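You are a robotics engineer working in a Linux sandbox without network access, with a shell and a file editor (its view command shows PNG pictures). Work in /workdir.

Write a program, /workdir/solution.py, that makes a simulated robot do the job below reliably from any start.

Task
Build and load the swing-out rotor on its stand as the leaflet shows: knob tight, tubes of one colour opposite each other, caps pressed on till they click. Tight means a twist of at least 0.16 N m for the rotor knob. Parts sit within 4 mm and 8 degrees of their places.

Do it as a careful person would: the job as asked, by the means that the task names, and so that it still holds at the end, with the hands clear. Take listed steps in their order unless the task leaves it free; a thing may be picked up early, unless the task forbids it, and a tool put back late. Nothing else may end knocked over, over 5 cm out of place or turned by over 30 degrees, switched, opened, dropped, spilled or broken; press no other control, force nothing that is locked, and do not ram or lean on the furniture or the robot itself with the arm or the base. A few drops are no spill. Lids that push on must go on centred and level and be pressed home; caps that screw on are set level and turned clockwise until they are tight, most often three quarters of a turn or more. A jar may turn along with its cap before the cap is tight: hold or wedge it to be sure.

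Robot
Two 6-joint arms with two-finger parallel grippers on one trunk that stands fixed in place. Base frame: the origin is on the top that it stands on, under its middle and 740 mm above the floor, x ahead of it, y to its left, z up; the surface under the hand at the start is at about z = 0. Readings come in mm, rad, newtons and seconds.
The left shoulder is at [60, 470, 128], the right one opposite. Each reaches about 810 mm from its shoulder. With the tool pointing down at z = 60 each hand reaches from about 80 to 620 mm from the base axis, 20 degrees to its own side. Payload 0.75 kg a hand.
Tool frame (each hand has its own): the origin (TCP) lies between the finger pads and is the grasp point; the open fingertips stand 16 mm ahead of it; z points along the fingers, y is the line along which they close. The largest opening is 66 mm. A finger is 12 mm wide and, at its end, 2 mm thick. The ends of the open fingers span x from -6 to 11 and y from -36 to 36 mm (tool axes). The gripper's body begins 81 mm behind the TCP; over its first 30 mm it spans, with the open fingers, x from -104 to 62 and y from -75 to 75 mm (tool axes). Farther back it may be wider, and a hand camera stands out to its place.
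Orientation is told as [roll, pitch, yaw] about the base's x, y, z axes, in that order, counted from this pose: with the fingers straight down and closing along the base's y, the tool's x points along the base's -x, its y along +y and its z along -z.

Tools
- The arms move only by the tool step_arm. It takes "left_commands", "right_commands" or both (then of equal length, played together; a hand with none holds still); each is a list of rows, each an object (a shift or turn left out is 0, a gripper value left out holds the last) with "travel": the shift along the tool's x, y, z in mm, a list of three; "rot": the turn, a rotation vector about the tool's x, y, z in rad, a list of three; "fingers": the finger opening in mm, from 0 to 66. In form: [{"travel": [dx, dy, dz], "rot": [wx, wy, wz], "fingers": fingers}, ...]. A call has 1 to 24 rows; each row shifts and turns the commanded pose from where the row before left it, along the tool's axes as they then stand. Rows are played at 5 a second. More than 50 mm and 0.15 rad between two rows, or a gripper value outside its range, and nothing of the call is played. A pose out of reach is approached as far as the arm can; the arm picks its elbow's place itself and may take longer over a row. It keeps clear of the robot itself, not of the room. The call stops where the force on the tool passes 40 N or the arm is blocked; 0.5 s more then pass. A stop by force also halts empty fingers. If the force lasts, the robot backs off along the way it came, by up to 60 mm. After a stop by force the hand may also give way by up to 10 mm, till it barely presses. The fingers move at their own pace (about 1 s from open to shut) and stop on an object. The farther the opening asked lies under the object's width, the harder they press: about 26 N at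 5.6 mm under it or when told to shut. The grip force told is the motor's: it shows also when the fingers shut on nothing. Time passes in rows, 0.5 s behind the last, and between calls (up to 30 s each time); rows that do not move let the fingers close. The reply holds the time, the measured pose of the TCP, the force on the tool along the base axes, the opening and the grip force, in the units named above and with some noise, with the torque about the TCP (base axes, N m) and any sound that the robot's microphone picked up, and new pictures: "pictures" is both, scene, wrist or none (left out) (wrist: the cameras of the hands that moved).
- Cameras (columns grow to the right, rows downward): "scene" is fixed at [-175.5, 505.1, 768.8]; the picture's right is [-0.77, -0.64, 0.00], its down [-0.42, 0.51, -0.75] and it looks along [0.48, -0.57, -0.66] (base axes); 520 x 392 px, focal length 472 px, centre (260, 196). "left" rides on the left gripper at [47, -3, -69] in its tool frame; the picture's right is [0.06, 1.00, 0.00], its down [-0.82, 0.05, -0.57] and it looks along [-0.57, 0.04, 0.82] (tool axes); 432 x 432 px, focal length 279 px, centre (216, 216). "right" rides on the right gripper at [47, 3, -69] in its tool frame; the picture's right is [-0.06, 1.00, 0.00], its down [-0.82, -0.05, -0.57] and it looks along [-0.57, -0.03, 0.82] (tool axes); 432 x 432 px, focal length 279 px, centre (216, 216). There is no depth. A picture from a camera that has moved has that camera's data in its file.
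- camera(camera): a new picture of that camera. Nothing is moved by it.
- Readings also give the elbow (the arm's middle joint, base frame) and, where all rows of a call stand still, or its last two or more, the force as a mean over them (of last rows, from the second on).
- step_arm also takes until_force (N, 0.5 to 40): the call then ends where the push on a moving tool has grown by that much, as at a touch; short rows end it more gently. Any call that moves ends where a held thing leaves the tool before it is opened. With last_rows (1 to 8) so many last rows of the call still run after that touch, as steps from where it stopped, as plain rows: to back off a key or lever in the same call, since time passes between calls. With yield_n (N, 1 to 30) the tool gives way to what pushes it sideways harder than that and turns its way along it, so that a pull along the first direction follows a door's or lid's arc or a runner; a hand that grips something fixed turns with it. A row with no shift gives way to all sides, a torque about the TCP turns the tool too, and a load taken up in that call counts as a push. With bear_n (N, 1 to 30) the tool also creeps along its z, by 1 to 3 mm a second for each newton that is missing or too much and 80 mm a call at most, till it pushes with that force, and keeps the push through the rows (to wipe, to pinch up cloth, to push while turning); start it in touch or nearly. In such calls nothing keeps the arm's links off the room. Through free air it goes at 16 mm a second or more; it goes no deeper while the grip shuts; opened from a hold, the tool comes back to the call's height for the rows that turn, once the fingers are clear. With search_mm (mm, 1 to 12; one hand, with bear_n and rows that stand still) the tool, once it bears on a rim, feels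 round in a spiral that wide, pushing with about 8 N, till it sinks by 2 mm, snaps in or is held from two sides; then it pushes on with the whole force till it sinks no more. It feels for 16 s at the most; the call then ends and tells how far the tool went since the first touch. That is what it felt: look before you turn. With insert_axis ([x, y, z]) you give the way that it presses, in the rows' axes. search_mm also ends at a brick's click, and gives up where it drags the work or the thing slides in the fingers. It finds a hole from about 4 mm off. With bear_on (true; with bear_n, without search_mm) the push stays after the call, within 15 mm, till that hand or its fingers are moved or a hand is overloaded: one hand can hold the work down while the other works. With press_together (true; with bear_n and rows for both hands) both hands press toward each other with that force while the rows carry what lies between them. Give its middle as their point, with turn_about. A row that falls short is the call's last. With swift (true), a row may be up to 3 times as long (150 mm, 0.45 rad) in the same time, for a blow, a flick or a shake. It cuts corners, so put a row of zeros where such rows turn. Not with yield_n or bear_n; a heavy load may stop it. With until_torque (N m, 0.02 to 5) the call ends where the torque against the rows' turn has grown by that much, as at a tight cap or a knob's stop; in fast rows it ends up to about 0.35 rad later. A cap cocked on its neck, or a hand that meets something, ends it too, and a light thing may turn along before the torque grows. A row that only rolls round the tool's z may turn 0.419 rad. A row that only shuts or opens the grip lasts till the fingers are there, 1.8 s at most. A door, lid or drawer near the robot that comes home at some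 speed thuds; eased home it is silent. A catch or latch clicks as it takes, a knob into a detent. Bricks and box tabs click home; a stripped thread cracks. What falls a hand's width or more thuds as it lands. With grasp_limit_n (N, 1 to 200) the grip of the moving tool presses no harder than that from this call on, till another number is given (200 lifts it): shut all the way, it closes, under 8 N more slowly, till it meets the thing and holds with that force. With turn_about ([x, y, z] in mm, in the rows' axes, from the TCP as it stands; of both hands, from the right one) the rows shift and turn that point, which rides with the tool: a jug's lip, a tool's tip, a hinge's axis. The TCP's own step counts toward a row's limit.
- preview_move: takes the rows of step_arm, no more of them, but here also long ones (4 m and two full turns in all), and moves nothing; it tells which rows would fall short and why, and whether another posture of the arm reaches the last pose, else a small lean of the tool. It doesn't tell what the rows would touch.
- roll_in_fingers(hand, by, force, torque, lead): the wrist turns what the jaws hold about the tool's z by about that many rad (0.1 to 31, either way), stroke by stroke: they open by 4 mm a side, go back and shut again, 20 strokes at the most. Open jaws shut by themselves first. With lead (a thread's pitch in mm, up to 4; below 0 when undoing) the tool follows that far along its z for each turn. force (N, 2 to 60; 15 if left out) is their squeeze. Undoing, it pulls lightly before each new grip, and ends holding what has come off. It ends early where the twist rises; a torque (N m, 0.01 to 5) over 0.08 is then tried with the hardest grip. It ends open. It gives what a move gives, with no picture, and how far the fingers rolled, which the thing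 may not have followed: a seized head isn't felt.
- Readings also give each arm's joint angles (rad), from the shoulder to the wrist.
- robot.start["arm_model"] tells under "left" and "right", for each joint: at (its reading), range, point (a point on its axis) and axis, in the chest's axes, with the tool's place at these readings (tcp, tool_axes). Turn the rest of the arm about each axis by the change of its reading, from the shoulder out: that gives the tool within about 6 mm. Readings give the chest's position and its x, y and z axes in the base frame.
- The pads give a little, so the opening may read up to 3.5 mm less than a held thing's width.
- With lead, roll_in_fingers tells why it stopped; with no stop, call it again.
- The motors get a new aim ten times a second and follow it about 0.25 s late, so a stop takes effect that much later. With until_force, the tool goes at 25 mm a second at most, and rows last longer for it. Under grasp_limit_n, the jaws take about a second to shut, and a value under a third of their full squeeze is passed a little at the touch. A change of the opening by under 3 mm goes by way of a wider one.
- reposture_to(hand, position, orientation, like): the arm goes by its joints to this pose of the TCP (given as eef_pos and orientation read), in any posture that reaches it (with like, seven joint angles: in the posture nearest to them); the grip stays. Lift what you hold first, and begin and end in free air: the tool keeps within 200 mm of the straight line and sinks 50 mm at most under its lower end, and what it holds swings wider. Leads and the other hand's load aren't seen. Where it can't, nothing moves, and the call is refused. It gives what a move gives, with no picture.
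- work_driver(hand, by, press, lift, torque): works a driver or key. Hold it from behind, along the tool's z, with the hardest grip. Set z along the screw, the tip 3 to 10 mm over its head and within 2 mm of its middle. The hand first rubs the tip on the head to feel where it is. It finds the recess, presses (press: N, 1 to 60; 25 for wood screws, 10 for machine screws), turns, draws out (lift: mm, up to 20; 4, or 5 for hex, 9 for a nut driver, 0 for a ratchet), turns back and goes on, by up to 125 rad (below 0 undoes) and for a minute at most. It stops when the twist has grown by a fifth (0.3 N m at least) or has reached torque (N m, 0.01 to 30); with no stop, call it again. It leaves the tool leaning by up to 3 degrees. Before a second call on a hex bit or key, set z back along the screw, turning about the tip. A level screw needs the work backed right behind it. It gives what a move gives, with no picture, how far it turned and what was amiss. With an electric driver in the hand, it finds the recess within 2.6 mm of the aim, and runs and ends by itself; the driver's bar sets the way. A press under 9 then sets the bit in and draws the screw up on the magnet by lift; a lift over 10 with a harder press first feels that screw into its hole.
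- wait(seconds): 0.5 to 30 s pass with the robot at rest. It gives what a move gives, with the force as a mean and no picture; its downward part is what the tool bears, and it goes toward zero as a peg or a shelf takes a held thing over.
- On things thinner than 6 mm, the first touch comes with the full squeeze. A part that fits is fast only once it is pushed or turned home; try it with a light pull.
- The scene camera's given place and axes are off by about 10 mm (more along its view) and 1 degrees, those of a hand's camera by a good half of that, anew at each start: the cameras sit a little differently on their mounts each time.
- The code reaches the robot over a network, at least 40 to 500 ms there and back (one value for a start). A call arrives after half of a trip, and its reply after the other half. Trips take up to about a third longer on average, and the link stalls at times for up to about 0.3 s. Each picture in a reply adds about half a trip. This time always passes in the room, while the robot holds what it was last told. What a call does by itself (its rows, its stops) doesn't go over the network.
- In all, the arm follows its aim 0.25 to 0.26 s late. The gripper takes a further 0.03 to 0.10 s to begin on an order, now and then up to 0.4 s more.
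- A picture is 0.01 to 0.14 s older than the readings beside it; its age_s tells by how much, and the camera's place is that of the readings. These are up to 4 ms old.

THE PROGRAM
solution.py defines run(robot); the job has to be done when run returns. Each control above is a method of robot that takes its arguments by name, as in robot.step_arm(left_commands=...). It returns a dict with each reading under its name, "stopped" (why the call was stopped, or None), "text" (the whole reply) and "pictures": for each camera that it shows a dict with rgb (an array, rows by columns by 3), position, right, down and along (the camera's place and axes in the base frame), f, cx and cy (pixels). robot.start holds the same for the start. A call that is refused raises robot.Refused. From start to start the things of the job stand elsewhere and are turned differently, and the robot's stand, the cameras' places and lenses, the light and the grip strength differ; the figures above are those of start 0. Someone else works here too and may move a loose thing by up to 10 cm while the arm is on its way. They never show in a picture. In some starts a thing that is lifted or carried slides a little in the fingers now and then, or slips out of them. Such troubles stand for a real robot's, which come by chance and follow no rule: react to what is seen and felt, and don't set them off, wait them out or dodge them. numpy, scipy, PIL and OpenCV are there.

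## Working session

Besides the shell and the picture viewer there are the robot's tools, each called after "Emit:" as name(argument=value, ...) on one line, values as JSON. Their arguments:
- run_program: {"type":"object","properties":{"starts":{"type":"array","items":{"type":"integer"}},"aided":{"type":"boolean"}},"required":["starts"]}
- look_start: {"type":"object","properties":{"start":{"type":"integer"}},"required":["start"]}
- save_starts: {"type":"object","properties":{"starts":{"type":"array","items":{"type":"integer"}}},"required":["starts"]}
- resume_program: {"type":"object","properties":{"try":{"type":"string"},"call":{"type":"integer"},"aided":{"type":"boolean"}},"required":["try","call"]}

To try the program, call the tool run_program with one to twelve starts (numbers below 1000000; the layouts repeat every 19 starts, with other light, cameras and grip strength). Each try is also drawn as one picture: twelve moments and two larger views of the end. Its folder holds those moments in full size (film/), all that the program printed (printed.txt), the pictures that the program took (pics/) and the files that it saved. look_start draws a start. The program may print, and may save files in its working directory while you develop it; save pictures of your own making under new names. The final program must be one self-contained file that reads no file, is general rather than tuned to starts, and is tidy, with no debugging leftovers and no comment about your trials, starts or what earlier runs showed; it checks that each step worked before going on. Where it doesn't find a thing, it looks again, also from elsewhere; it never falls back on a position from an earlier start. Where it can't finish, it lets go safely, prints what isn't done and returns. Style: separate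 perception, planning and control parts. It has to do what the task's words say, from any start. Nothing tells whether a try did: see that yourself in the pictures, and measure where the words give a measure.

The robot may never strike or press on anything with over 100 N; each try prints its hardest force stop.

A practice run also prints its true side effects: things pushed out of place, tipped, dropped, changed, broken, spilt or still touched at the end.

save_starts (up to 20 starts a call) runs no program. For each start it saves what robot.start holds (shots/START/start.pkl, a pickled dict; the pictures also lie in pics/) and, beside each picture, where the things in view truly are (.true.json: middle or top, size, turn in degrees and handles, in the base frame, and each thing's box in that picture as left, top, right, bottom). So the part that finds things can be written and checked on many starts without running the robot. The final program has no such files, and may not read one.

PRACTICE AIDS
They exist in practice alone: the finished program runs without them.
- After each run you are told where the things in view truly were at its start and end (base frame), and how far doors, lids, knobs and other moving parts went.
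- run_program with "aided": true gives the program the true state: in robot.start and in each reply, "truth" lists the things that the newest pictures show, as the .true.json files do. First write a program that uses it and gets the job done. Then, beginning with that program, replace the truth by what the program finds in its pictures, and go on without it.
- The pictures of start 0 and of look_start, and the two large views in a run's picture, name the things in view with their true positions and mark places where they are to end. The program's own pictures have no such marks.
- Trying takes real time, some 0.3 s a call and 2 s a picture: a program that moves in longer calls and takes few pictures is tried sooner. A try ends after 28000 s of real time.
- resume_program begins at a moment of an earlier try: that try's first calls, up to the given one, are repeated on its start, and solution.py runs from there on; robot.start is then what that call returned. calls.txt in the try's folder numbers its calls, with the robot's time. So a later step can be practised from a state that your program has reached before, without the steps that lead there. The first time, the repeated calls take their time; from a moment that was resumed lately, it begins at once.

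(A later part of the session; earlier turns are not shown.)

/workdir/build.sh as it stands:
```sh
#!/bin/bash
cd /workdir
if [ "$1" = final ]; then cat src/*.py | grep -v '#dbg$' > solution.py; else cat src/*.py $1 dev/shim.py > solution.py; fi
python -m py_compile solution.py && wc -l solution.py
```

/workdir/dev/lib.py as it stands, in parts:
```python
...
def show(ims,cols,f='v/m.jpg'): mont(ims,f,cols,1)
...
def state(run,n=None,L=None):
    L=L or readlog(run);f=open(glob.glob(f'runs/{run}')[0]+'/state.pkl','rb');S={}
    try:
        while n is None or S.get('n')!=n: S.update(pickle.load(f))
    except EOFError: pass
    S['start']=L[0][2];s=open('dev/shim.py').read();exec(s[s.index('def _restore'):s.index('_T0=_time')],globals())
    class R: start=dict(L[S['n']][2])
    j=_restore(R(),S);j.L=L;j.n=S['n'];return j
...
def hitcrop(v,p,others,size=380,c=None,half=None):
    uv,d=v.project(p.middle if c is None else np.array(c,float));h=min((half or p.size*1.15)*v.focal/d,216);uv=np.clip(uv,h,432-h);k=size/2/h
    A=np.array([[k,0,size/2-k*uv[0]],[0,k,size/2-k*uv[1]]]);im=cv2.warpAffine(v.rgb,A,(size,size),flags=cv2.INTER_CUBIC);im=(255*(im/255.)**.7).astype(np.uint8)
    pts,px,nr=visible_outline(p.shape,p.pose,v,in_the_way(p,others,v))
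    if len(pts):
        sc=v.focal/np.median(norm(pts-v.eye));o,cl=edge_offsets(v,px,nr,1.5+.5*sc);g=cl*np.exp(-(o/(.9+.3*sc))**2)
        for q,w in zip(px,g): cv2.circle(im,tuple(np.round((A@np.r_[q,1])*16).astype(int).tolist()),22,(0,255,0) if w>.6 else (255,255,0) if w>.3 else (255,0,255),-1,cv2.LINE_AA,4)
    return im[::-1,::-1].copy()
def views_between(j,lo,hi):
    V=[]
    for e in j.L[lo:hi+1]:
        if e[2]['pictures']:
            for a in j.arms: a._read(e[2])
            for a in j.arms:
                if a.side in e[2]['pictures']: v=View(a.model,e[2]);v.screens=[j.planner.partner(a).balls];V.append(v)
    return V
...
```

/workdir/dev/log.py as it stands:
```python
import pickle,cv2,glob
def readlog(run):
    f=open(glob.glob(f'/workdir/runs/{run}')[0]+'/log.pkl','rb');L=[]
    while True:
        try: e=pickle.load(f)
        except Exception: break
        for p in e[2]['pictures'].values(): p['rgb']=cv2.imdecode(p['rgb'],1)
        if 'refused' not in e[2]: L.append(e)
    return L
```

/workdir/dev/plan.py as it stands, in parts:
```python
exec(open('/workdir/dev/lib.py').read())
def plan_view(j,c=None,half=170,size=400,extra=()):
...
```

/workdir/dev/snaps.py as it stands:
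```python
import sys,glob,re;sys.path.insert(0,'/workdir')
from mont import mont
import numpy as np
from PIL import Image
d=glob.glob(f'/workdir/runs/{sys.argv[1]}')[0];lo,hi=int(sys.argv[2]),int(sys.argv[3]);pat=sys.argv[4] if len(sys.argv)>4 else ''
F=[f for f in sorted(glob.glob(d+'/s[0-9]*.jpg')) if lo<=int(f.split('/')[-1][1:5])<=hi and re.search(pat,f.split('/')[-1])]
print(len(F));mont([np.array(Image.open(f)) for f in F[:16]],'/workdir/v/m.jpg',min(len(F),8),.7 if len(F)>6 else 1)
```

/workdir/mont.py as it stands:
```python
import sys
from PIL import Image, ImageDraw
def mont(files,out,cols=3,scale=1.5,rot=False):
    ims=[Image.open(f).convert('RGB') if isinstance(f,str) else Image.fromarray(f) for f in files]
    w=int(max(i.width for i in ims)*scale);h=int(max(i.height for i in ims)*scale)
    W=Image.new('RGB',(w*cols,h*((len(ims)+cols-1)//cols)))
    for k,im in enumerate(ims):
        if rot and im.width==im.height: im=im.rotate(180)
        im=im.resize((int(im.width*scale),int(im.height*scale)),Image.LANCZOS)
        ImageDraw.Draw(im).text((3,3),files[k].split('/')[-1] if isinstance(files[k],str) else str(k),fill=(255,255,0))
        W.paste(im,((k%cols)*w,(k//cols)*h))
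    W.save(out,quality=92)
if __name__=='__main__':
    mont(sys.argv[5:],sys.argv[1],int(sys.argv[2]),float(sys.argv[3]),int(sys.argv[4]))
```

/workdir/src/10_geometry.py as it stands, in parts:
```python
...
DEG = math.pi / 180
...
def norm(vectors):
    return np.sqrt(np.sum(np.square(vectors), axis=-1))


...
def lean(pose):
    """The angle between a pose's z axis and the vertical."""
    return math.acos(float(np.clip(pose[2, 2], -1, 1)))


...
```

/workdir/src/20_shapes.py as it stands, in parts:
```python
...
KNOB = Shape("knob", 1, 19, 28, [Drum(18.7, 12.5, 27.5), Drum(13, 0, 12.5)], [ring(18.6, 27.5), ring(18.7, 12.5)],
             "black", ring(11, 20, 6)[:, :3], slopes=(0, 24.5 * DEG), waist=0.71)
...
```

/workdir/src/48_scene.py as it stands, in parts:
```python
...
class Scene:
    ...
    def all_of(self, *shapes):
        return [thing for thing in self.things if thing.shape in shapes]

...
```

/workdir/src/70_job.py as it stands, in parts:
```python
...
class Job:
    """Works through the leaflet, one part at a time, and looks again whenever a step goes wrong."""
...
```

```bash
cd /workdir && cat > exp/kn1.py <<'E'
exec(open('/workdir/dev/lib.py').read())
cases=[('020_start68',[173,264,286,367,479,568]),('020_start70',[263,283,456]),('021_start75',[435,546,565]),('021_start78',[610,831,852,872]),('023_start98',[505,626,646]),('019_start64',[376])]
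ims=[]
for run,cs in cases:
    L=readlog(run)
    for c in cs:
        j=state(run,c,L)
        V=views_between(j,c-1,c)
        K=j.scene.all_of(KNOB)
        if not K: j2=state(run,c-1,L);K=j2.scene.all_of(KNOB)
        k=K[0]
        v=min(V,key=lambda v:norm(v.eye-k.middle))
        im=hitcrop(v,k,[t for t in j.scene.things if t.shape is not KNOB],300,half=30)
        cv2.putText(im,f'{run[-2:]} {c} l{lean(k.pose)/DEG:.0f}',(2,296),0,.5,(255,255,0),1,cv2.LINE_AA)
        ims.append(im)
show(ims,5)
E
OMP_NUM_THREADS=1 python exp/kn1.py
```

```text
(no output)
```

View /workdir/v/m.jpg

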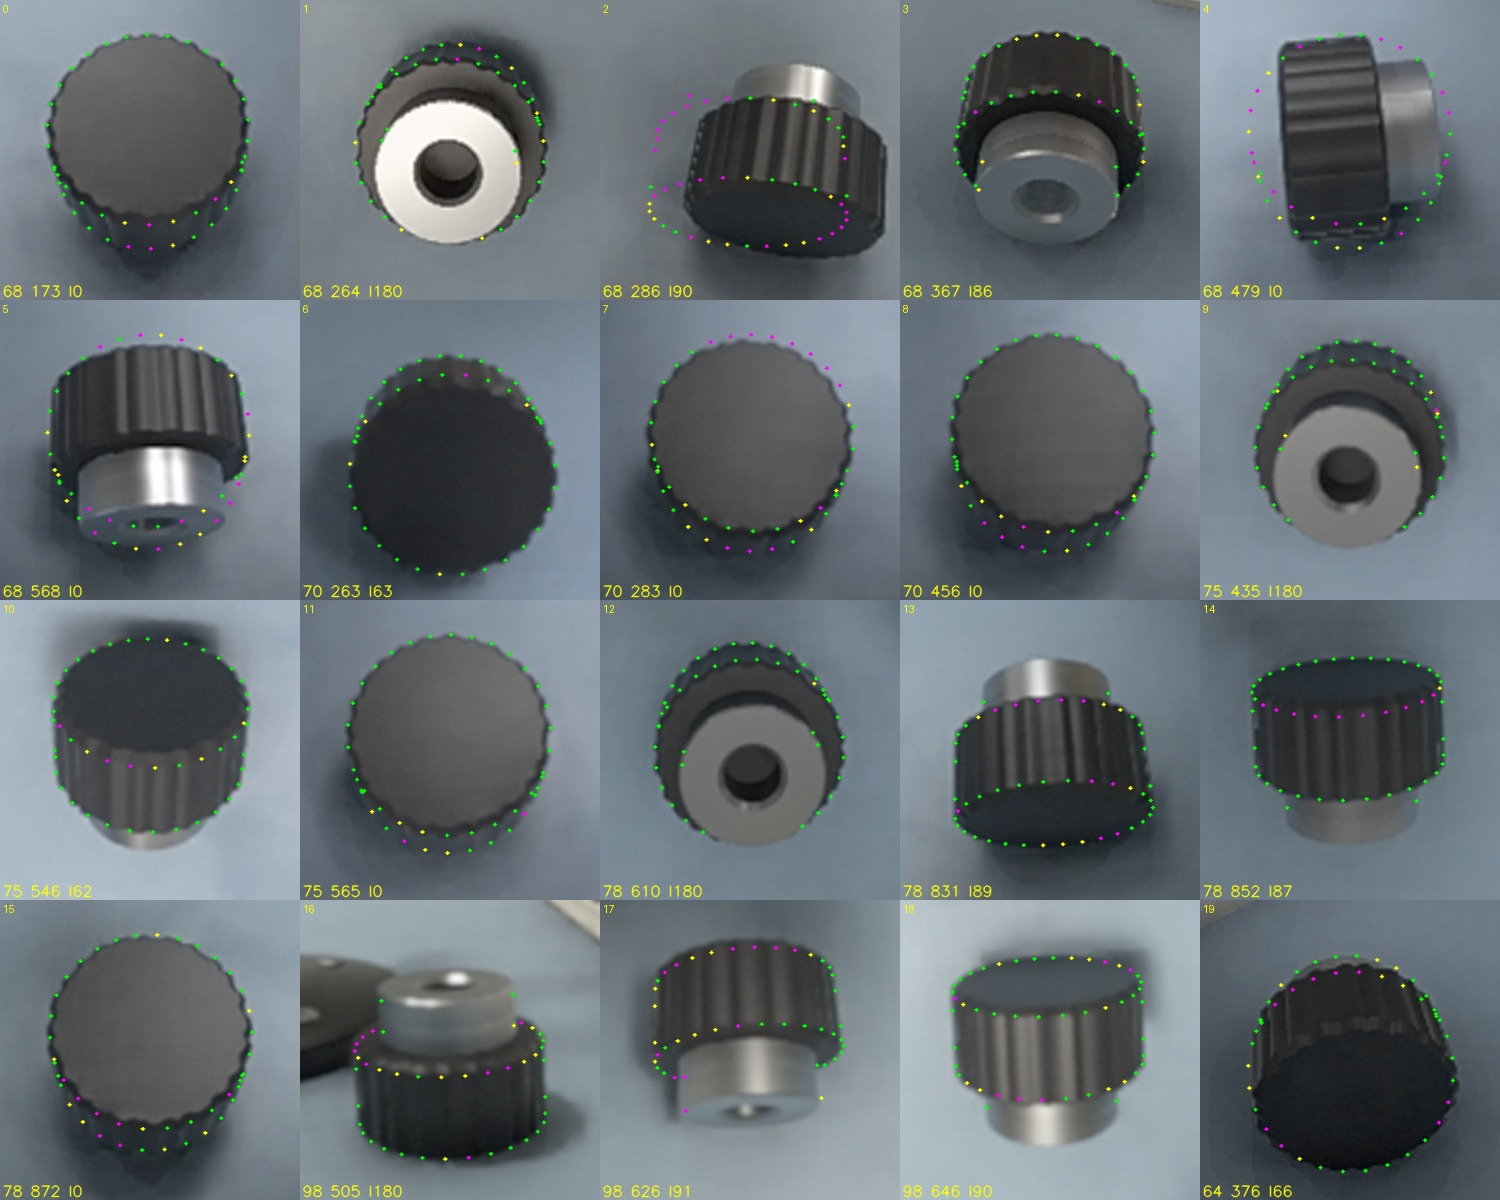

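```bash
cd /workdir && cat > dev/knobdrops.py <<'E'

# ---- knob practice (development only): stop once the knob is tight ----
_next3=Job.next_transfer
def _next4(s):
    if any(k.fastened for k in s.scene.all_of(KNOB)): return None
    return _next3(s)
Job.next_transfer=_next4
_work3=Job.work
def _work4(s): s.MOST_TROUBLES=16;s.MOST_STEPS=100;_work3(s)
Job.work=_work4
E
./build.sh dev/knobdrops.py
```

```text
2909 solution.py
```

Emit:
run_program(starts=[102], aided=true)

```text
start 102: the program ran to its end; ended at 795 s after 369 calls; force stops 0; side effects: none; picture: runs/025_start102/film.png
truly, at the start (base frame, mm): rotor middle [431.0, 236.0, 19.0], turned 95.0 degrees; brass collar middle [334.0, -6.0, 6.0], turned 40.0 degrees; rotor bucket middle [142.0, -167.0, 45.0], turned -123.0 degrees; tube adapter middle [224.0, -232.0, 50.0], turned 33.0 degrees; red sample tube middle [208.0, 242.0, 65.0], turned -60.0 degrees; rotor bucket middle [217.0, 42.0, 45.0], turned -34.0 degrees; tube adapter middle [395.0, -244.0, 50.0], turned -138.0 degrees; blue sample tube middle [250.0, 169.0, 65.0], turned -60.0 degrees; rotor bucket middle [271.0, -99.0, 45.0], turned -74.0 degrees; tube adapter middle [350.0, -164.0, 50.0], turned -28.0 degrees; red sample tube middle [229.0, 206.0, 65.0], turned -60.0 degrees; rotor bucket middle [232.0, -169.0, 45.0], turned 97.0 degrees; tube adapter middle [318.0, -321.0, 50.0], turned 163.0 degrees; blue sample tube middle [270.0, 133.0, 65.0], turned -60.0 degrees; rotor knob middle [407.0, 25.0, 14.0], turned 123.0 degrees; bucket cap middle [291.0, -463.0, 28.0], turned 21.0 degrees
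truly, at the end (base frame, mm): rotor middle [347.0, -90.0, 95.0], turned -180.0 degrees; brass collar middle [347.0, -89.0, 120.0], turned 131.0 degrees; rotor bucket middle [142.0, -167.0, 45.0], turned -123.0 degrees; tube adapter middle [224.0, -232.0, 50.0], turned 33.0 degrees; red sample tube middle [208.0, 242.0, 65.0], turned -60.0 degrees; rotor bucket middle [217.0, 42.0, 45.0], turned -34.0 degrees; tube adapter middle [395.0, -244.0, 50.0], turned -138.0 degrees; blue sample tube middle [250.0, 169.0, 65.0], turned -60.0 degrees; rotor bucket middle [155.0, -53.0, 45.0], turned -119.0 degrees; tube adapter middle [416.0, -372.0, 50.0], turned -178.0 degrees; red sample tube middle [229.0, 206.0, 65.0], turned -60.0 degrees; rotor bucket middle [232.0, -169.0, 45.0], turned 97.0 degrees; tube adapter middle [318.0, -321.0, 50.0], turned 163.0 degrees; blue sample tube middle [270.0, 133.0, 65.0], turned -60.0 degrees; rotor knob middle [347.0, -90.0, 140.0], turned 19.0 degrees; bucket cap middle [291.0, -463.0, 28.0], turned 21.0 degrees
```

```bash
cd /workdir && grep -n "Trouble\|TAKE\|refit\|STOCK\|PUT\|at grasp" runs/025_start102/printed.txt | cut -c1-220
```

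```text
1:[79 142s] STOCK [('adapter', 341, -164, 49, 0), ('adapter', 308, -321, 49, 0), ('adapter', 385, -244, 49, 0), ('adapter', 215, -231, 49, 0), ('bucket', 223, -169, 45, 0), ('bucket', 133, -166, 45, 0), ('bucket', 262, -
2:[79 143s] TAKE adapter (341.0 -163.7 49.3) lean 0 right tilt 0 cost 1.08 to (406.0 -372.0 0.0)
3:[83 156s]  refit (-0.2 -0.2 -0.0 0.0 0.0 0.0) 0.92 87
5:[86 162s]  at grasp (0.5 0.1 -0.3 -0.2 0.2 -0.1)
10:[99 181s]  PUT (0.1 -0.6 -0.0 -0.0 -0.0 -0.0) 0.97
11:[99 182s] TAKE bucket (262.2 -98.5 45.4) lean 0 right tilt 0 cost 1.09 to (146.0 -52.0 0.0)
12:[103 190s]  refit (0.3 -0.1 0.1 0.0 0.0 -0.7) 0.92 97
14:[106 196s]  at grasp (-0.3 -1.0 0.7 -0.1 0.1 -0.2)
19:[118 209s]  PUT (0.1 -0.2 0.7 0.0 0.0 0.5) 0.78
20:[118 209s] TAKE knob (398.2 25.2 12.9) lean 0 right tilt 10 cost 1.47 to (510.0 -452.0 0.0)
21:[122 213s]  refit (-0.1 -0.1 0.0 0.0 -0.0 0.0) 0.84 45
23:[125 217s]  at grasp (0.3 0.5 0.4 0.0 -0.1 -0.1)
28:[137 228s]  PUT (0.3 -0.2 -0.0 0.0 -0.0 0.0) 0.80
29:[137 228s] TAKE collar (325.8 -5.4 5.9) lean 0 left tilt 0 cost 1.63 to (106.0 132.0 0.0)
30:[141 234s]  refit (0.4 0.3 -0.1 -0.0 0.0 0.0) 0.93 59
32:[144 239s]  at grasp (-0.5 0.4 -1.8 0.1 0.3 -0.1)
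37:[157 256s]  PUT (0.6 -0.7 0.3 -0.0 0.0 0.0) 0.87
38:[157 256s] TAKE rotor (423.0 236.5 19.1) lean 0 left tilt 30 cost 2.51 to (338.2 -89.7 76.2)
39:[161 261s]  refit (-0.0 -0.1 0.4 0.0 0.0 -0.0) 0.80 208
41:[164 269s]  at grasp (-0.2 2.2 -1.1 0.0 0.3 0.0)
53:[183 295s] TAKE collar (106.6 131.3 6.3) lean 0 right tilt 10 cost 1.82 to (338.8 -90.3 114.4)
54:[187 300s]  refit (-0.8 -0.2 -0.1 -0.0 0.0 0.0) 0.88 60
57:[190 307s]  at grasp (3.1 -0.7 -0.7 -0.1 0.3 -0.3)
68:Trouble: the collar has turned too far in the fingers
73:[282 425s] STOCK [('adapter', 406, -373, 49, 0), ('adapter', 308, -321, 49, 0), ('adapter', 386, -244, 49, 0), ('adapter', 215, -231, 49, 0), ('bucket', 223, -169, 45, 0), ('bucket', 133, -166, 45, 0), ('bucket', 146,
74:[282 425s] TAKE collar (370.3 -108.5 99.3) lean 23 right tilt 20 cost 2.20 to (338.6 -90.3 114.3)
75:[286 435s]  refit (0.1 0.5 -1.0 0.0 0.2 -0.0) 0.90 59
77:[289 442s]  at grasp (0.1 -0.6 1.8 0.1 -0.0 -0.2)
92:[310 465s] TAKE knob (510.7 -451.4 13.0) lean 0 right tilt 0 cost 1.17 to (338.5 -89.1 126.0)
93:[314 469s]  refit (0.2 -0.3 0.1 -0.0 -0.0 0.0) 0.91 44
95:[317 474s]  at grasp (0.4 -0.2 -2.4 -0.2 -0.0 -0.1)
```

```bash
cd /workdir && sed -n 53,73p runs/025_start102/printed.txt | cut -c1-260; python dev/snaps.py 025_start102 180 215
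```

```text
[183 295s] TAKE collar (106.6 131.3 6.3) lean 0 right tilt 10 cost 1.82 to (338.8 -90.3 114.4)
[187 300s]  refit (-0.8 -0.2 -0.1 -0.0 0.0 0.0) 0.88 60
[187 303s]  others []
[189 306s] SURPRISE right 7.79 False False
[190 307s]  at grasp (3.1 -0.7 -0.7 -0.1 0.3 -0.3)
[191 307s]  closed 30.80 28.40 (6.0 1.8 -0.6 0.5 0.1 -0.5)
[195 313s]   held (-3.9 -0.1 -6.2 0.0 -19.8 -0.0) 0.47 88 30.70
[195 313s]   seat rotor (-0.5 -0.2 0.3 -0.0 0.0 0.0) 0.76 396
[195 313s] TROUBLE in hand the collar has turned too far in the fingers
[197 315s]   moved 172.60 (-0.3 1.0 1.2 0.5 0.0 -0.0) F [0.5, 0.6, 2.4]
[198 316s]   moved 162.60 (-0.6 0.1 -0.0 0.2 0.2 -0.1) F [0.0, 0.2, 1.5]
[199 317s]   moved 152.60 (0.3 0.8 -0.4 0.0 -0.1 -0.0) F [0.7, 0.9, 1.5]
[200 317s]   moved 142.60 (0.8 1.3 0.6 0.0 -0.1 -0.0) F [0.8, 0.1, 0.8]
[201 318s]   moved 132.60 (1.4 2.7 6.5 0.6 -0.3 -0.0) F [1.0, 1.5, 8.5]
[202 319s]   moved 122.60 (2.8 4.3 14.8 2.2 -1.2 -0.1) F [-0.4, -0.2, 16.2]
Trouble: the collar has turned too far in the fingers
[282 412s] gone collar (342.9 -85.3 145.3) 0.44 431
[282 414s]   seat rotor (0.2 0.1 -0.2 -0.0 0.0 -0.0) 0.80 1887
[282 414s]   seat rotor (-0.1 0.1 -0.1 -0.0 0.0 -0.0) 0.80 1678
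[282 415s]  SETTLE collar (0.1 -0.6 -0.9) 0.80 0.42 302
[282 425s] STOCK [('adapter', 406, -373, 49, 0), ('adapter', 308, -321, 49, 0), ('adapter', 386, -244, 49, 0), ('adapter', 215, -231, 49, 0), ('bucket', 223, -169, 45, 0), ('bucket', 133, -166, 45, 0), ('bucket', 146, -52, 46, 0), ('bucket', 208, 43, 46, 0), (
3
```

View /workdir/v/m.jpg

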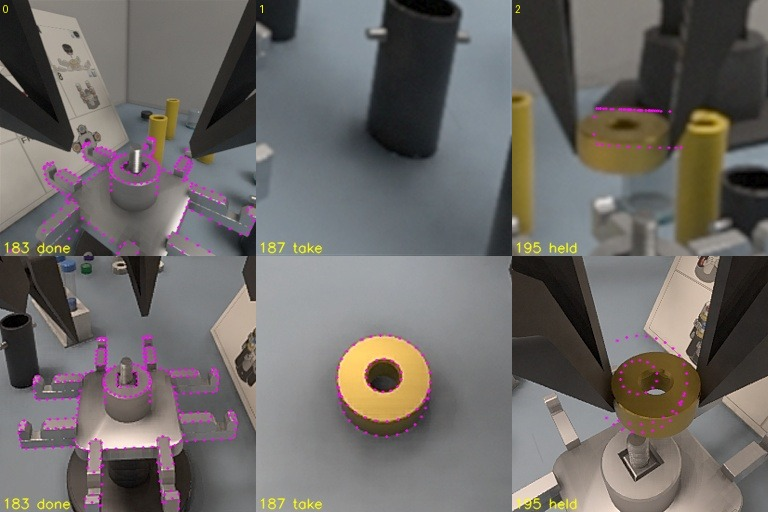

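```bash
cd /workdir && cat src/50_planning.py
```

```text
# ======================================================================================
# Planning
# ======================================================================================

@dataclass
class Handling:
    """How a kind of part is gripped and mounted."""

    width: float  # between the fingers
    pinches: tuple  # heights on the part at which it is pinched for mounting, the best first
    spare_pinches: tuple  # further heights that do for turning it over on the table
    entry: float  # how far above its place it begins to slide in
    hover: float  # how far above its place it is clear of everything
    most_tilt: float = 60 * DEG
    release: float = 0.0  # how far above its place the fingers must let go of it
    shortfall: float = 5.0  # how much higher than that it may stick and still slide home
    pace: float = 30.0  # how far it is carried in one row


HANDLING = {
    ROTOR: Handling(38, (24,), (), 35, 76, 50 * DEG, shortfall=10, pace=14),
    COLLAR: Handling(32, (10.5,), (6,), 20, 40, 40 * DEG),
    KNOB: Handling(37.5, (19,), (15,), 8, 28, 0, release=3),
    BUCKET: Handling(38, (80, 85), (48, 10), 75, 95),
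    ADAPTER: Handling(29.6, (89,), (50, 10), 87, 107, release=9),
    CAP: Handling(41.6, (38,), (46, 17), 10, 65, 40 * DEG),
    **{shape: Handling(21, (114,), (65,), 94, 114, 70 * DEG, release=2) for shape in TUBES},
}
HEADINGS = np.arange(24) * 15 * DEG
STANDOFF = 60.0  # how far behind a grasp the hand begins its straight approach
SPREAD_TO_TAKE = 16.0  # how much wider than a part the fingers open to come round it
SPREAD_TO_LEAVE = 11.0
HEADROOM = 130.0  # over this height a hand passes above anything that stands on the table
JOINT_LEVERS = np.array([420, 420, 320, 130, 200, 90])
BEST_SIGHT = 22 * DEG  # from the fingers' line to the middle of the part of the picture that they leave free
WRIST_STROKE = 2.4  # how far the wrist rolls to either side when it turns the knob


def lift_for(part):
    """How far a part must rise to be clear of where it rests."""
    if part.perched:
        return HANDLING[part.shape].hover if part.posture != "lying" else 50.0
    return 66.0 if part.shape in TUBES and part.posture == "upright" else 30.0


def hover_over(place):
    """How far above a place a part is clear of everything."""
    return HANDLING[place.shape].hover if place.seat else lift_for(Part(place.shape, place.pose))


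def spins_at(place):
    """The turns about its own axis, counted in headings, with which a part may go to a place."""
    play = 0 if place.seat else 30 * DEG if Part(place.shape, place.pose).posture == "lying" else math.pi
    return np.flatnonzero(np.abs(wrap(HEADINGS, place.shape.period or HEADINGS[1])) < play + 0.01)


class Grasps:
    """The ways to hold a part: tool poses in its axes, by kind of grasp and heading."""

    def __init__(self, part):
        shape, handling = part.shape, HANDLING[part.shape]
        kinds = []
        for rank, height in enumerate(handling.pinches + handling.spare_pinches):
            for tilt in np.arange(-180, 180, 10) * DEG:
                between_fingers = shape.height - height if math.cos(tilt) > 0 else height
                if between_fingers < 30 or abs(math.sin(tilt)) > 0.8:
                    kinds.append((rank, height, tilt))
        rank, height, tilt = np.array(kinds).T[..., None]
        self.twist = wrap(bearing(part.pose[2]), HEADINGS[1]) * (part.posture == "lying")  # levels the fingers
        pinch_point = PINCH_POINT * [shape is not KNOB, 1, 1] + 3 * UP * (shape in TUBES and part.posture == "lying")
        self.poses = shift(z=height) @ hand_attitude(HEADINGS + self.twist, tilt) @ shift(*-pinch_point)
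        self.drawbacks = np.minimum(rank, 1)
        self.for_mounting = (rank < len(handling.pinches)) & (np.abs(tilt) < handling.most_tilt + 0.01)

    def suited_to(self, place):
        """Which kinds of grasp will do for a place; on the table all do."""
        return self.for_mounting | (place.seat is None)

    def aligned(self, place):
        """A place on the table, turned so that the level grasps stay level there."""
        return place if place.seat else place.turned(-self.twist)


@dataclass
class Transfer:
    """A way to take a part to a place."""

    arm: object
    part: Part
    grasp: np.ndarray  # the tool's pose in the part's axes
    place: Place
    cost: float
    drag: np.ndarray  # the shift by which the closing fingers roll a lying part aside

    @property
    def goal(self):
        return self.place.pose

    @property
    def hover(self):
        return hover_over(self.place)

    @property
    def tools(self):
        """The tool's poses where it meets and where it leaves the part."""
        return [self.part.pose @ self.grasp, self.goal @ self.grasp]


@dataclass
class Tug:
    """A way to drag a part along the table."""

    arm: object
    part: Part
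    tools: list  # the tool's poses where it meets and where it leaves the part
    cost: float


def cheapest(ways):
    """The best of those ways that can be taken, or None."""
    return min((way for way in ways if way and np.isfinite(way.cost)), key=lambda way: way.cost, default=None)


def first_of(ways):
    """The first of those ways that can be taken, or None."""
    return next(filter(None, ways), None)


class Planner:
    """Chooses grasps, viewpoints and paths that keep the arms clear of everything."""

    ROOMY = 30.0
    AWKWARD = 4.5  # the cost from which a transfer has little slack for a slip
    MOST_REMOVALS = 7

    def __init__(self, scene, arms):
        self.scene, self.things, self.arms = scene, scene.things, arms
        self.mishaps = {arm: [] for arm in arms}  # tool poses that did not work out
        self.removed = []  # parts that were shifted on the table, once for each time
        self.chance = np.random.default_rng(0)

    def partner(self, arm):
        return next(other for other in self.arms if other is not arm)

    def gaps(self, points, radii, ignore=(), extra=()):
        """How far balls stay from the room, as far as it matters."""
        gaps = np.minimum(points[..., 2] - radii, self.ROOMY)
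        radii = np.broadcast_to(radii, gaps.shape)
        for thing in self.things + [Part(BERTH, np.eye(4))]:
            if thing not in ignore:
                near = norm(points - thing.middle) - radii < thing.size + self.ROOMY
                if near.any():
                    gaps[near] = np.minimum(gaps[near], thing.distance(points[near]) - radii[near])
        for balls in extra:
            gaps = np.minimum(gaps, balls.distance(points.reshape(-1, 3)).reshape(gaps.shape) - radii)
        return gaps

    def clearance(self, arm, postures, extra=()):
        """How far an arm, with what it holds, stays from the room in each posture."""
        balls = arm_balls(arm.model.chain, postures, arm.opening)
        gaps = self.gaps(balls.centres, balls.radii, [arm.load], extra).min(axis=1)
        if arm.load:
            points = apply(arm.model.chain.tool(postures) @ arm.hold, arm.load.shape.skin)
            gaps = np.minimum(gaps, self.gaps(points, 2.0, [arm.load], extra).min(axis=1))
        return gaps

    def pose_costs(self, arm, tools, opening, ignore, extra=()):
        """How awkward each tool pose is; infinite where it is out of reach or blocked."""
        postures = arm.model.chain.solve(tools)
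        slack = Chain.slack(postures)
        costs = np.full(len(tools), np.inf)
        able = slack > 0.03
        balls = arm_balls(arm.model.chain, postures[able], opening)
        gaps = self.gaps(balls.centres, balls.radii, ignore, extra)
        tight = np.maximum(np.min(gaps / (0.4 + 0.05 * balls.radii), axis=1), 1e-3)
        costs[able] = np.where(tight > 1, 1.5 / tight, np.inf) + 0.04 / slack[able] + 0.1 * postures[able, 3] ** 2
        for mishap in self.mishaps[arm]:
            apart = (tools - mishap)[:, :3] / [0.7, 0.7, 0.7, 80]
            costs += np.exp(-np.sum(apart**2, axis=(1, 2)))
        return costs

    def visit_costs(self, arm, part, pose, grasps, rise, wanted=True, spread=SPREAD_TO_TAKE):
        """How awkward it is to come to each wanted grasp along the fingers and to leave it straight up."""
        tools = pose @ grasps
        width = HANDLING[part.shape].width
        camera_up, askew, upward = np.moveaxis(tools[..., 2, :3], -1, 0)
        costs = 0.5 * (np.arccos(np.clip(-upward, -1, 1)) / (30 * DEG)) ** 2 + 0.15 * (camera_up > 0.1) + 8 * askew**2
        most_askew = 0.15 if lean(pose) < 0.15 else 0.55
        costs[~(wanted & (upward < 0.05) & (np.abs(askew) < most_askew))] = np.inf
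        juts = [Part(replace(part.shape, solids=part.shape.solids[1:]), pose)] if part.shape.period else []
        for back, up, opening in ((0, 0, width + spread), (0, rise, width), (0, 0, width), (0, rise / 2, width),
                                  (STANDOFF / 2, 0, width + spread), (STANDOFF, 0, WIDE_OPEN)):
            able = np.isfinite(costs)
            if able.any():
                poses = shift(z=up) @ tools[able] @ shift(z=-back)
                costs[able] += self.pose_costs(arm, poses, opening, [part], juts) / 2
        return costs

    def taking_costs(self, arm, part, grasps, wanted=True):
        """The costs of picking a part up, by drag, kind of grasp and heading, and the drags."""
        sideways = unit(np.cross(UP, part.pose[:3, 2]))
        asides = (0, 6, -6, 11, -11) if part.posture == "lying" and not part.perched else (0,)
        drags = shift(*np.outer(sideways, asides))
        costs = [self.visit_costs(arm, part, drag @ part.pose, grasps.poses, lift_for(part), wanted) + (aside / 7) ** 2
                 for drag, aside in zip(drags, asides)]
        return np.array(costs) + grasps.drawbacks, drags

    def leaving_costs(self, arm, part, place, grasps, wanted=True, spread=SPREAD_TO_TAKE):
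        """The costs of leaving a part at a place, by grasp."""
        release = HANDLING[part.shape].release if place.seat else 0
        pose, rise = shift(z=release) @ place.pose, hover_over(place) - release
        return self.visit_costs(arm, part, pose, grasps, rise, wanted, spread)

    def transfer(self, part, place):
        """The best way to take a part to a place, or None."""
        grasps = Grasps(part)
        place, spins = grasps.aligned(place), spins_at(place)
        found = []
        for arm in self.arms:
            taking, drags = self.taking_costs(arm, part, grasps, grasps.suited_to(place))
            leaving = self.leaving_costs(arm, part, place, grasps.poses, np.isfinite(taking).any(axis=(0, 2))[:, None])
            costs = np.array([taking + np.roll(leaving, -spin, axis=1) for spin in spins])
            spin, drag, kind, heading = np.unravel_index(costs.argmin(), costs.shape)
            goal = place.turned(HEADINGS[spins[spin]])
            found.append(Transfer(arm, part, grasps.poses[kind, heading], goal, costs.min(), drags[drag]))
        return cheapest(found)

    def first_leg(self, part, goal, stops):
        """The first transfer of the easiest way to a goal that may lead over stopovers, or None."""
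        grasps, places = Grasps(part), [goal] + stops
        legs = np.full((len(places) + 1, len(places)), np.inf)  # from each place, and last from where the part is
        for arm in self.arms:
            visits = []
            for place in places:
                costs = self.leaving_costs(arm, part, grasps.aligned(place), grasps.poses, grasps.suited_to(place))
                visits.append(np.min([np.roll(costs, -spin, axis=1) for spin in spins_at(place)], axis=0))
            visits = np.array(visits)
            takings = [*visits + grasps.drawbacks, self.taking_costs(arm, part, grasps)[0].min(axis=0)]
            legs = np.minimum(legs, [np.min(taking + visits, axis=(1, 2)) for taking in takings])
        efforts = legs**2 + 6
        totals = efforts[-1] + dijkstra(efforts[:-1].T, indices=0)
        note('  route', part.shape.name, totals.min(), totals.argmin()); self.totals, self.legs, self.stops = totals, legs, places  #dbg
        return first_of(self.transfer(part, places[index]) for index in np.argsort(totals)[:np.isfinite(totals).sum()])

    def adapted(self, way):
        """A transfer made to suit the way the part now sits in the fingers, or None."""
        grasp, spins = inverse(way.arm.hold), HEADINGS[spins_at(way.place)]
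        costs = self.leaving_costs(way.arm, way.part, way.place, turn("z", spins) @ grasp, spread=SPREAD_TO_LEAVE - 2)
        if np.isinf(costs).all():
            return None
        return replace(way, grasp=grasp, place=way.place.turned(spins[np.argmin(costs + np.abs(wrap(spins)))]))

    def free_spots(self, part, radius, count, shunned=()):
        """Roomy places of the floor that an arm reaches well, the best first."""
        floor, axis = self.scene.floor, self.scene.stand.foot
        room = np.min([thing.distance(floor + 8 * UP) - 110 * (thing in shunned)
                       for thing in self.scene.others(part)], axis=0)
        room = np.minimum(room, norm(floor - axis) - ROTOR.radius - 10)
        shoulders = sorted((arm.shoulder[:2] for arm in self.arms), key=lambda point: norm(point - axis[:2]))
        stretch = np.min(((cdist(floor[:, :2], shoulders) - 380) / 120) ** 4 + [0, 1], axis=1)
        costs = norm(floor - part.foot) / 200 + (80 / np.maximum(room, 1)) ** 3 + stretch
        costs[room < radius + 22] = np.inf
        spots = []
        while len(spots) < count and np.isfinite(costs.min()):
            spots.append(floor[costs.argmin()])
            costs[norm(floor - spots[-1]) < 70] = np.inf
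        return [shift(*spot) for spot in spots]

    def resting_places(self, part, shunned=()):
        """Places on the table where a part can be left, standing rather than lying."""
        shape = part.shape
        poses = [] if shape in TUBES else self.free_spots(part, shape.radius, 16, shunned)
        if shape is not ROTOR:
            level = shift(-shape.height / 2, 0, shape.radius) @ turn("y", math.pi / 2)
            poses += [spot @ turn("z", heading) @ level
                      for index, spot in enumerate(self.free_spots(part, part.size, 12, shunned))
                      for heading in HEADINGS[index % 4::4]]
        return [Place(shape, None, pose) for pose in poses]

    def removal(self, part, shunned=()):
        """A transfer that takes a part to a better place on the table, or None."""
        if self.removed.count(part) >= self.MOST_REMOVALS:
            return None
        return first_of(self.transfer(part, place) for place in self.resting_places(part, shunned)[:40])

    def rough_grips(self, arm, part, count=40000):
        """Tool poses that get hold of a part somehow, if need be aslant and by the fingertips, with their costs."""
        height, heading, tilt, roll, aside, short = self.chance.uniform(
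            [3, 0, 0, 0, -10, 0], [part.shape.height - 3, 2 * math.pi, 75 * DEG, 2 * math.pi, 10, 7], (count, 6)).T
        tools = (shift(*apply(part.pose, np.outer(height, UP)).T) @ hand_attitude(heading, tilt, roll)
                 @ shift(*-PINCH_POINT) @ shift(0, aside, -short))
        closing = tools[:, :3, 1]
        costs = (closing @ part.pose[:3, 2] / 0.3) ** 2 + (closing[:, 2] / 0.5) ** 2
        costs += (aside / 8) ** 2 + (short / 6) ** 2
        opening = HANDLING[part.shape].width + SPREAD_TO_TAKE
        for back in (0, STANDOFF / 2, STANDOFF):
            tools, costs = tools[costs < 6], costs[costs < 6]
            costs += self.pose_costs(arm, tools @ shift(z=-back), opening, [part]) / 2
        best = np.argsort(costs)[:60]
        return tools[best], costs[best]

    def ways_out(self, part):
        """Strokes along the table that take a part to more room, each with how hard it is to pick up there."""
        skin = apply(part.pose, part.shape.skin)
        for direction, length in itertools.product(turn("z", HEADINGS[::2])[:, :3, 0], (25, 50, 80)):
            track = skin + np.linspace(0, length, 6)[:, None, None] * direction
            room = np.min([thing.distance(track) for thing in self.scene.others(part)], axis=0)
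            touching, gain = np.sum(room < 0.5, axis=1), room[-1].mean() - room[0].mean()
            if touching.max() <= touching[0] + 3 and gain > 0:
                moved = Part(part.shape, shift(*length * direction) @ part.pose)
                taking = min(self.visit_costs(arm, part, moved.pose, Grasps(moved).poses, lift_for(moved)).min()
                             for arm in self.arms)
                yield length * direction + 2 * UP, min(taking, 20) - min(gain, 50) / 10

    def tug(self, part):
        """A way to drag a low part that cannot be picked up to where there is more room, or None."""
        if part.middle[2] > 42 or self.removed.count(part) >= self.MOST_REMOVALS:
            return None
        grips, found = {arm: self.rough_grips(arm, part) for arm in self.arms}, []
        for (stroke, outlook), (arm, (tools, costs)) in itertools.product(self.ways_out(part), grips.items()):
            for share, back in ((0.5, 0), (1, 0), (1, STANDOFF / 2), (1, STANDOFF)):
                poses = shift(*share * stroke) @ tools @ shift(z=-back)
                costs = costs + self.pose_costs(arm, poses, HANDLING[part.shape].width + SPREAD_TO_LEAVE, [part]) / 2
            found += [Tug(arm, part, [tool, shift(*stroke) @ tool], cost + outlook) for tool, cost in zip(tools, costs)]
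        return cheapest(found)

    def obstructions(self, places):
        """The loose parts that take up the room needed at these places, the tallest first."""
        shape, stand = places[0].shape, self.scene.stand
        if shape is ROTOR:
            room, margin = [Block((0, -40, 0), (91, 40, 200), stand.pose @ quarter) for quarter in QUARTERS], 14
        else:
            room, margin = [Part(shape, place.pose) for place in places], 4
        parts = [part for part in self.scene.loose() if part.shape is not ROTOR
                 and min(space.distance(apply(part.pose, part.shape.skin)).min() for space in room) < margin]
        return sorted(parts, key=lambda part: -part.middle[2])

    def pairing(self, places):
        """Gives each loose part the place that makes the transfers easiest: (part, place, transfer or None)."""
        parts = self.scene.loose(*(place.shape for place in places))
        ways = {(part, place): None if self.obstructions([place]) else self.transfer(part, place)
                for part in parts for place in places if part.shape is place.shape}
        plans = [list(zip(parts, order)) for order in itertools.permutations(places, len(parts))]
        plan = min((pairs for pairs in plans if all(pair in ways for pair in pairs)), default=[],
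                   key=lambda pairs: sum(ways[pair].cost if ways[pair] else 30 for pair in pairs))
        return [(*pair, ways[pair]) for pair in plan]

    def relay(self, part, place, places):
        """The first transfer of a way over the table or, for a tube, over another adapter; or None."""
        stops = [other.lent_to(part.shape) for other in places if other is not place and part.shape in TUBES]
        if self.removed.count(part) < self.MOST_REMOVALS:
            stops += self.resting_places(part)
        return self.first_leg(part, place, stops)

    def next_transfer(self, places):
        """The transfer that best serves to fill these places."""
        plan = self.pairing(places)
        direct = {part: way for part, _, way in plan if way}
        clearing = (direct.get(part) or self.removal(part) for part in self.obstructions(places))
        relays = (self.relay(part, place, places) for part, place, way in plan if not self.obstructions([place])
                  and (way is None or way.cost > self.AWKWARD and part not in self.removed))
        farthest_first = sorted(direct.values(), key=lambda way: -norm(way.goal[:3, 3] - way.arm.shoulder))
        making_room = (self.removal(other, [part]) for part, _, _ in plan for other in self.neighbours(part))
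        tugs = map(self.tug, self.obstructions(places) + [part for part, _, _ in plan])
        way = first_of(itertools.chain(clearing, relays, farthest_first, making_room, tugs))
        if way is None:
            raise NoWay(f"the {plan[0][0].shape.name} cannot be taken to its place" if plan
                        else f"no {places[0].shape.name} was found")
        if isinstance(way, Tug) or way.place.seat is None:
            self.removed.append(way.part)
        return way

    def neighbours(self, part):
        """The parts that rest close to this one and can be moved, the nearest first."""
        others = [other for other in self.scene.loose() if other is not part and norm(other.middle - part.middle) < 140
                  and (other.shape not in TUBES or other.posture == "lying")]
        return sorted(others, key=lambda other: norm(other.middle - part.middle))

    def lookout(self, way):
        """A posture in which the other arm is clear of a transfer and sees its end, or None."""
        arm, shape, chain = way.arm, way.part.shape, way.arm.model.chain
        postures = [chain.solve(shift(z=up) @ pose @ way.grasp @ shift(z=-back)) for pose in (way.goal, way.part.pose)
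                    for up, back in ((way.hover, 0), (0, 0), (0, STANDOFF), (way.hover + 40, 0))]
        postures += [arm.joints, *np.linspace(postures[3], postures[7], 5)[1:-1]]
        if shape is KNOB:
            postures += [np.r_[posture[:5], roll] for posture in postures[1:3] for roll in np.linspace(-3, 3, 12)]
        busy = [arm_balls(chain, posture, HANDLING[shape].width) for posture in postures]
        targets = way.goal[:3, 3] + line((0, 0, way.hover - 25), (0, 0, way.hover + 0.7 * shape.height), 8)[:, :3]
        busy.append(Balls(targets[[0, -1]], np.full(2, shape.radius + 10.0)))
        own_eye = (chain.tool(postures[0]) @ arm.model.mount)[:3, 3]
        choices = self.viewpoints(self.partner(arm), targets, 220, 35 * DEG, busy,
                                  ignore=[way.part, self.scene.stand], earlier=[own_eye], screens=busy[:1])
        return choices[0][1] if choices else None

    def blind_spot(self, unseen, visited):
        """The middle of the largest patch of unseen spots within reach; failing that, the stand's foot."""
        shoulders = [arm.shoulder for arm in self.arms]
        unseen = unseen[cdist(unseen, shoulders).min(axis=1) < 700]
        for point in visited:
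            unseen = unseen[norm(unseen - point) > 130]
        if len(unseen) == 0:
            return self.scene.stand.foot + [0, 0, 20]
        return unseen[np.argmax(np.sum(cdist(unseen, unseen) < 110, axis=1))]

    def path(self, arm, goal):
        """Postures that lead an arm to the goal posture."""
        extra = [self.partner(arm).balls]
        start = arm.joints
        ends = np.array([start, goal])
        at_ends = self.clearance(arm, ends, extra)

        def length(*route):
            return norm(np.diff(route, axis=0) * JOINT_LEVERS).sum()

        def clear(here, there):
            postures = np.linspace(here, there, 3 + int(length(here, there) / 10))
            needed = np.min(at_ends - 1 + margin / 160 * cdist(postures * JOINT_LEVERS, ends * JOINT_LEVERS), axis=1)
            return np.all(self.clearance(arm, postures, extra) >= np.minimum(needed, margin))

        above = [self.raised(arm, end) for end in ends]
        for margin, count in ((24, 100), (16, 150), (8, 250)):
            for route in ([start, *above, goal], [start, goal]):
                if all(map(clear, route, route[1:])):
                    return route[1:]
            from_start, to_goal = [], []
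            nodes = self.waypoints(arm, ends, count, margin, extra)
            for node in sorted(nodes, key=lambda node: length(start, node, goal)):
                entered, left = clear(start, node), clear(node, goal)
                if entered and left:
                    return [node, goal]
                if entered or left:
                    (from_start if entered else to_goal).append(node)
            pairs = sorted(itertools.product(from_start, to_goal), key=lambda pair: length(start, *pair, goal))
            for index in np.unique(np.geomspace(1, len(pairs), 60).astype(int)) if pairs else ():
                if clear(*pairs[index - 1]):
                    return [*pairs[index - 1], goal]
        raise NoWay(f"there is no clear way for the {arm.side} arm")

    def raised(self, arm, joints):
        """The posture straight above this one that comes nearest to having headroom."""
        chain = arm.model.chain
        tool = chain.tool(joints)
        lowest = apply(tool @ arm.hold, arm.load.shape.skin)[:, 2].min() if arm.load else tool[2, 3] - 20
        postures = chain.solve(shift(z=np.linspace(max(HEADROOM - lowest, 0), 0, 6)) @ tool)
        return next(iter(postures[Chain.slack(postures) > 0.03]), joints)

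    def waypoints(self, arm, ends, count, margin, extra):
        """Clear postures above and beside the direct way between two postures."""
        shares = np.clip(self.chance.uniform(-0.3, 1.3, (count, 1)), 0, 1)
        aside = self.chance.normal(0, 1, (2, count)) * self.chance.uniform(0, 120, count)
        direct = arm.model.chain.tool(ends[0] + shares * (ends[1] - ends[0]))
        postures = arm.model.chain.solve(shift(*aside, self.chance.uniform(0, 200, count)) @ direct)
        postures = np.clip(postures, Chain.LOWER + 0.05, Chain.UPPER - 0.05)
        return postures[self.clearance(arm, postures, extra) >= margin]

    def viewpoints(self, arm, targets, distance, elevation, busy=(), ignore=(), earlier=(), screens=()):
        """Postures from which an arm's camera sees points well, each with its cost, the best first."""
        middle = targets.mean(axis=0)
        heading, steepness, away = (axis.ravel() for axis in np.meshgrid(
            HEADINGS, np.arange(15, 90, 10) * DEG, distance * np.array([0.85, 1, 1.2, 1.45, 1.8])))
        sight = turn("y", -BEST_SIGHT)[:3, 2]
        tools = (shift(*middle) @ hand_attitude(heading, math.pi / 2 - steepness - BEST_SIGHT)
                 @ shift(*(-arm.model.mount[:3, 3] - away[:, None] * sight).T))
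        postures = arm.model.chain.solve(tools)
        eyes = (tools @ arm.model.mount)[:, :3, 3]
        costs = 4 * np.abs(np.log(away / distance)) + ((steepness - elevation) / (25 * DEG)) ** 2
        costs += 0.3 * postures[:, 3] ** 2 + norm((postures - arm.joints) * JOINT_LEVERS) / 1000
        for eye in earlier:
            costs += 6 * np.exp(-(norm(unit(eyes - middle) - unit(eye - middle)) / 0.5) ** 2)
        able = np.flatnonzero((Chain.slack(postures) > 0.08) & (tools[:, 2, 3] > HEADROOM) & (tools[:, 0, 3] > 0))
        able = able[self.clearance(arm, postures[able], busy) > 22]
        screens = [thing for thing in self.things if thing.shape.opaque and thing not in ignore] + list(screens)
        able = able[np.argsort(costs[able])[:40]]
        for index in able:
            costs[index] += 8 * np.mean(np.any([screen.hides(targets, eyes[index]) for screen in screens], axis=0))
        return [(costs[index], postures[index]) for index in able[np.argsort(costs[able])]]
```

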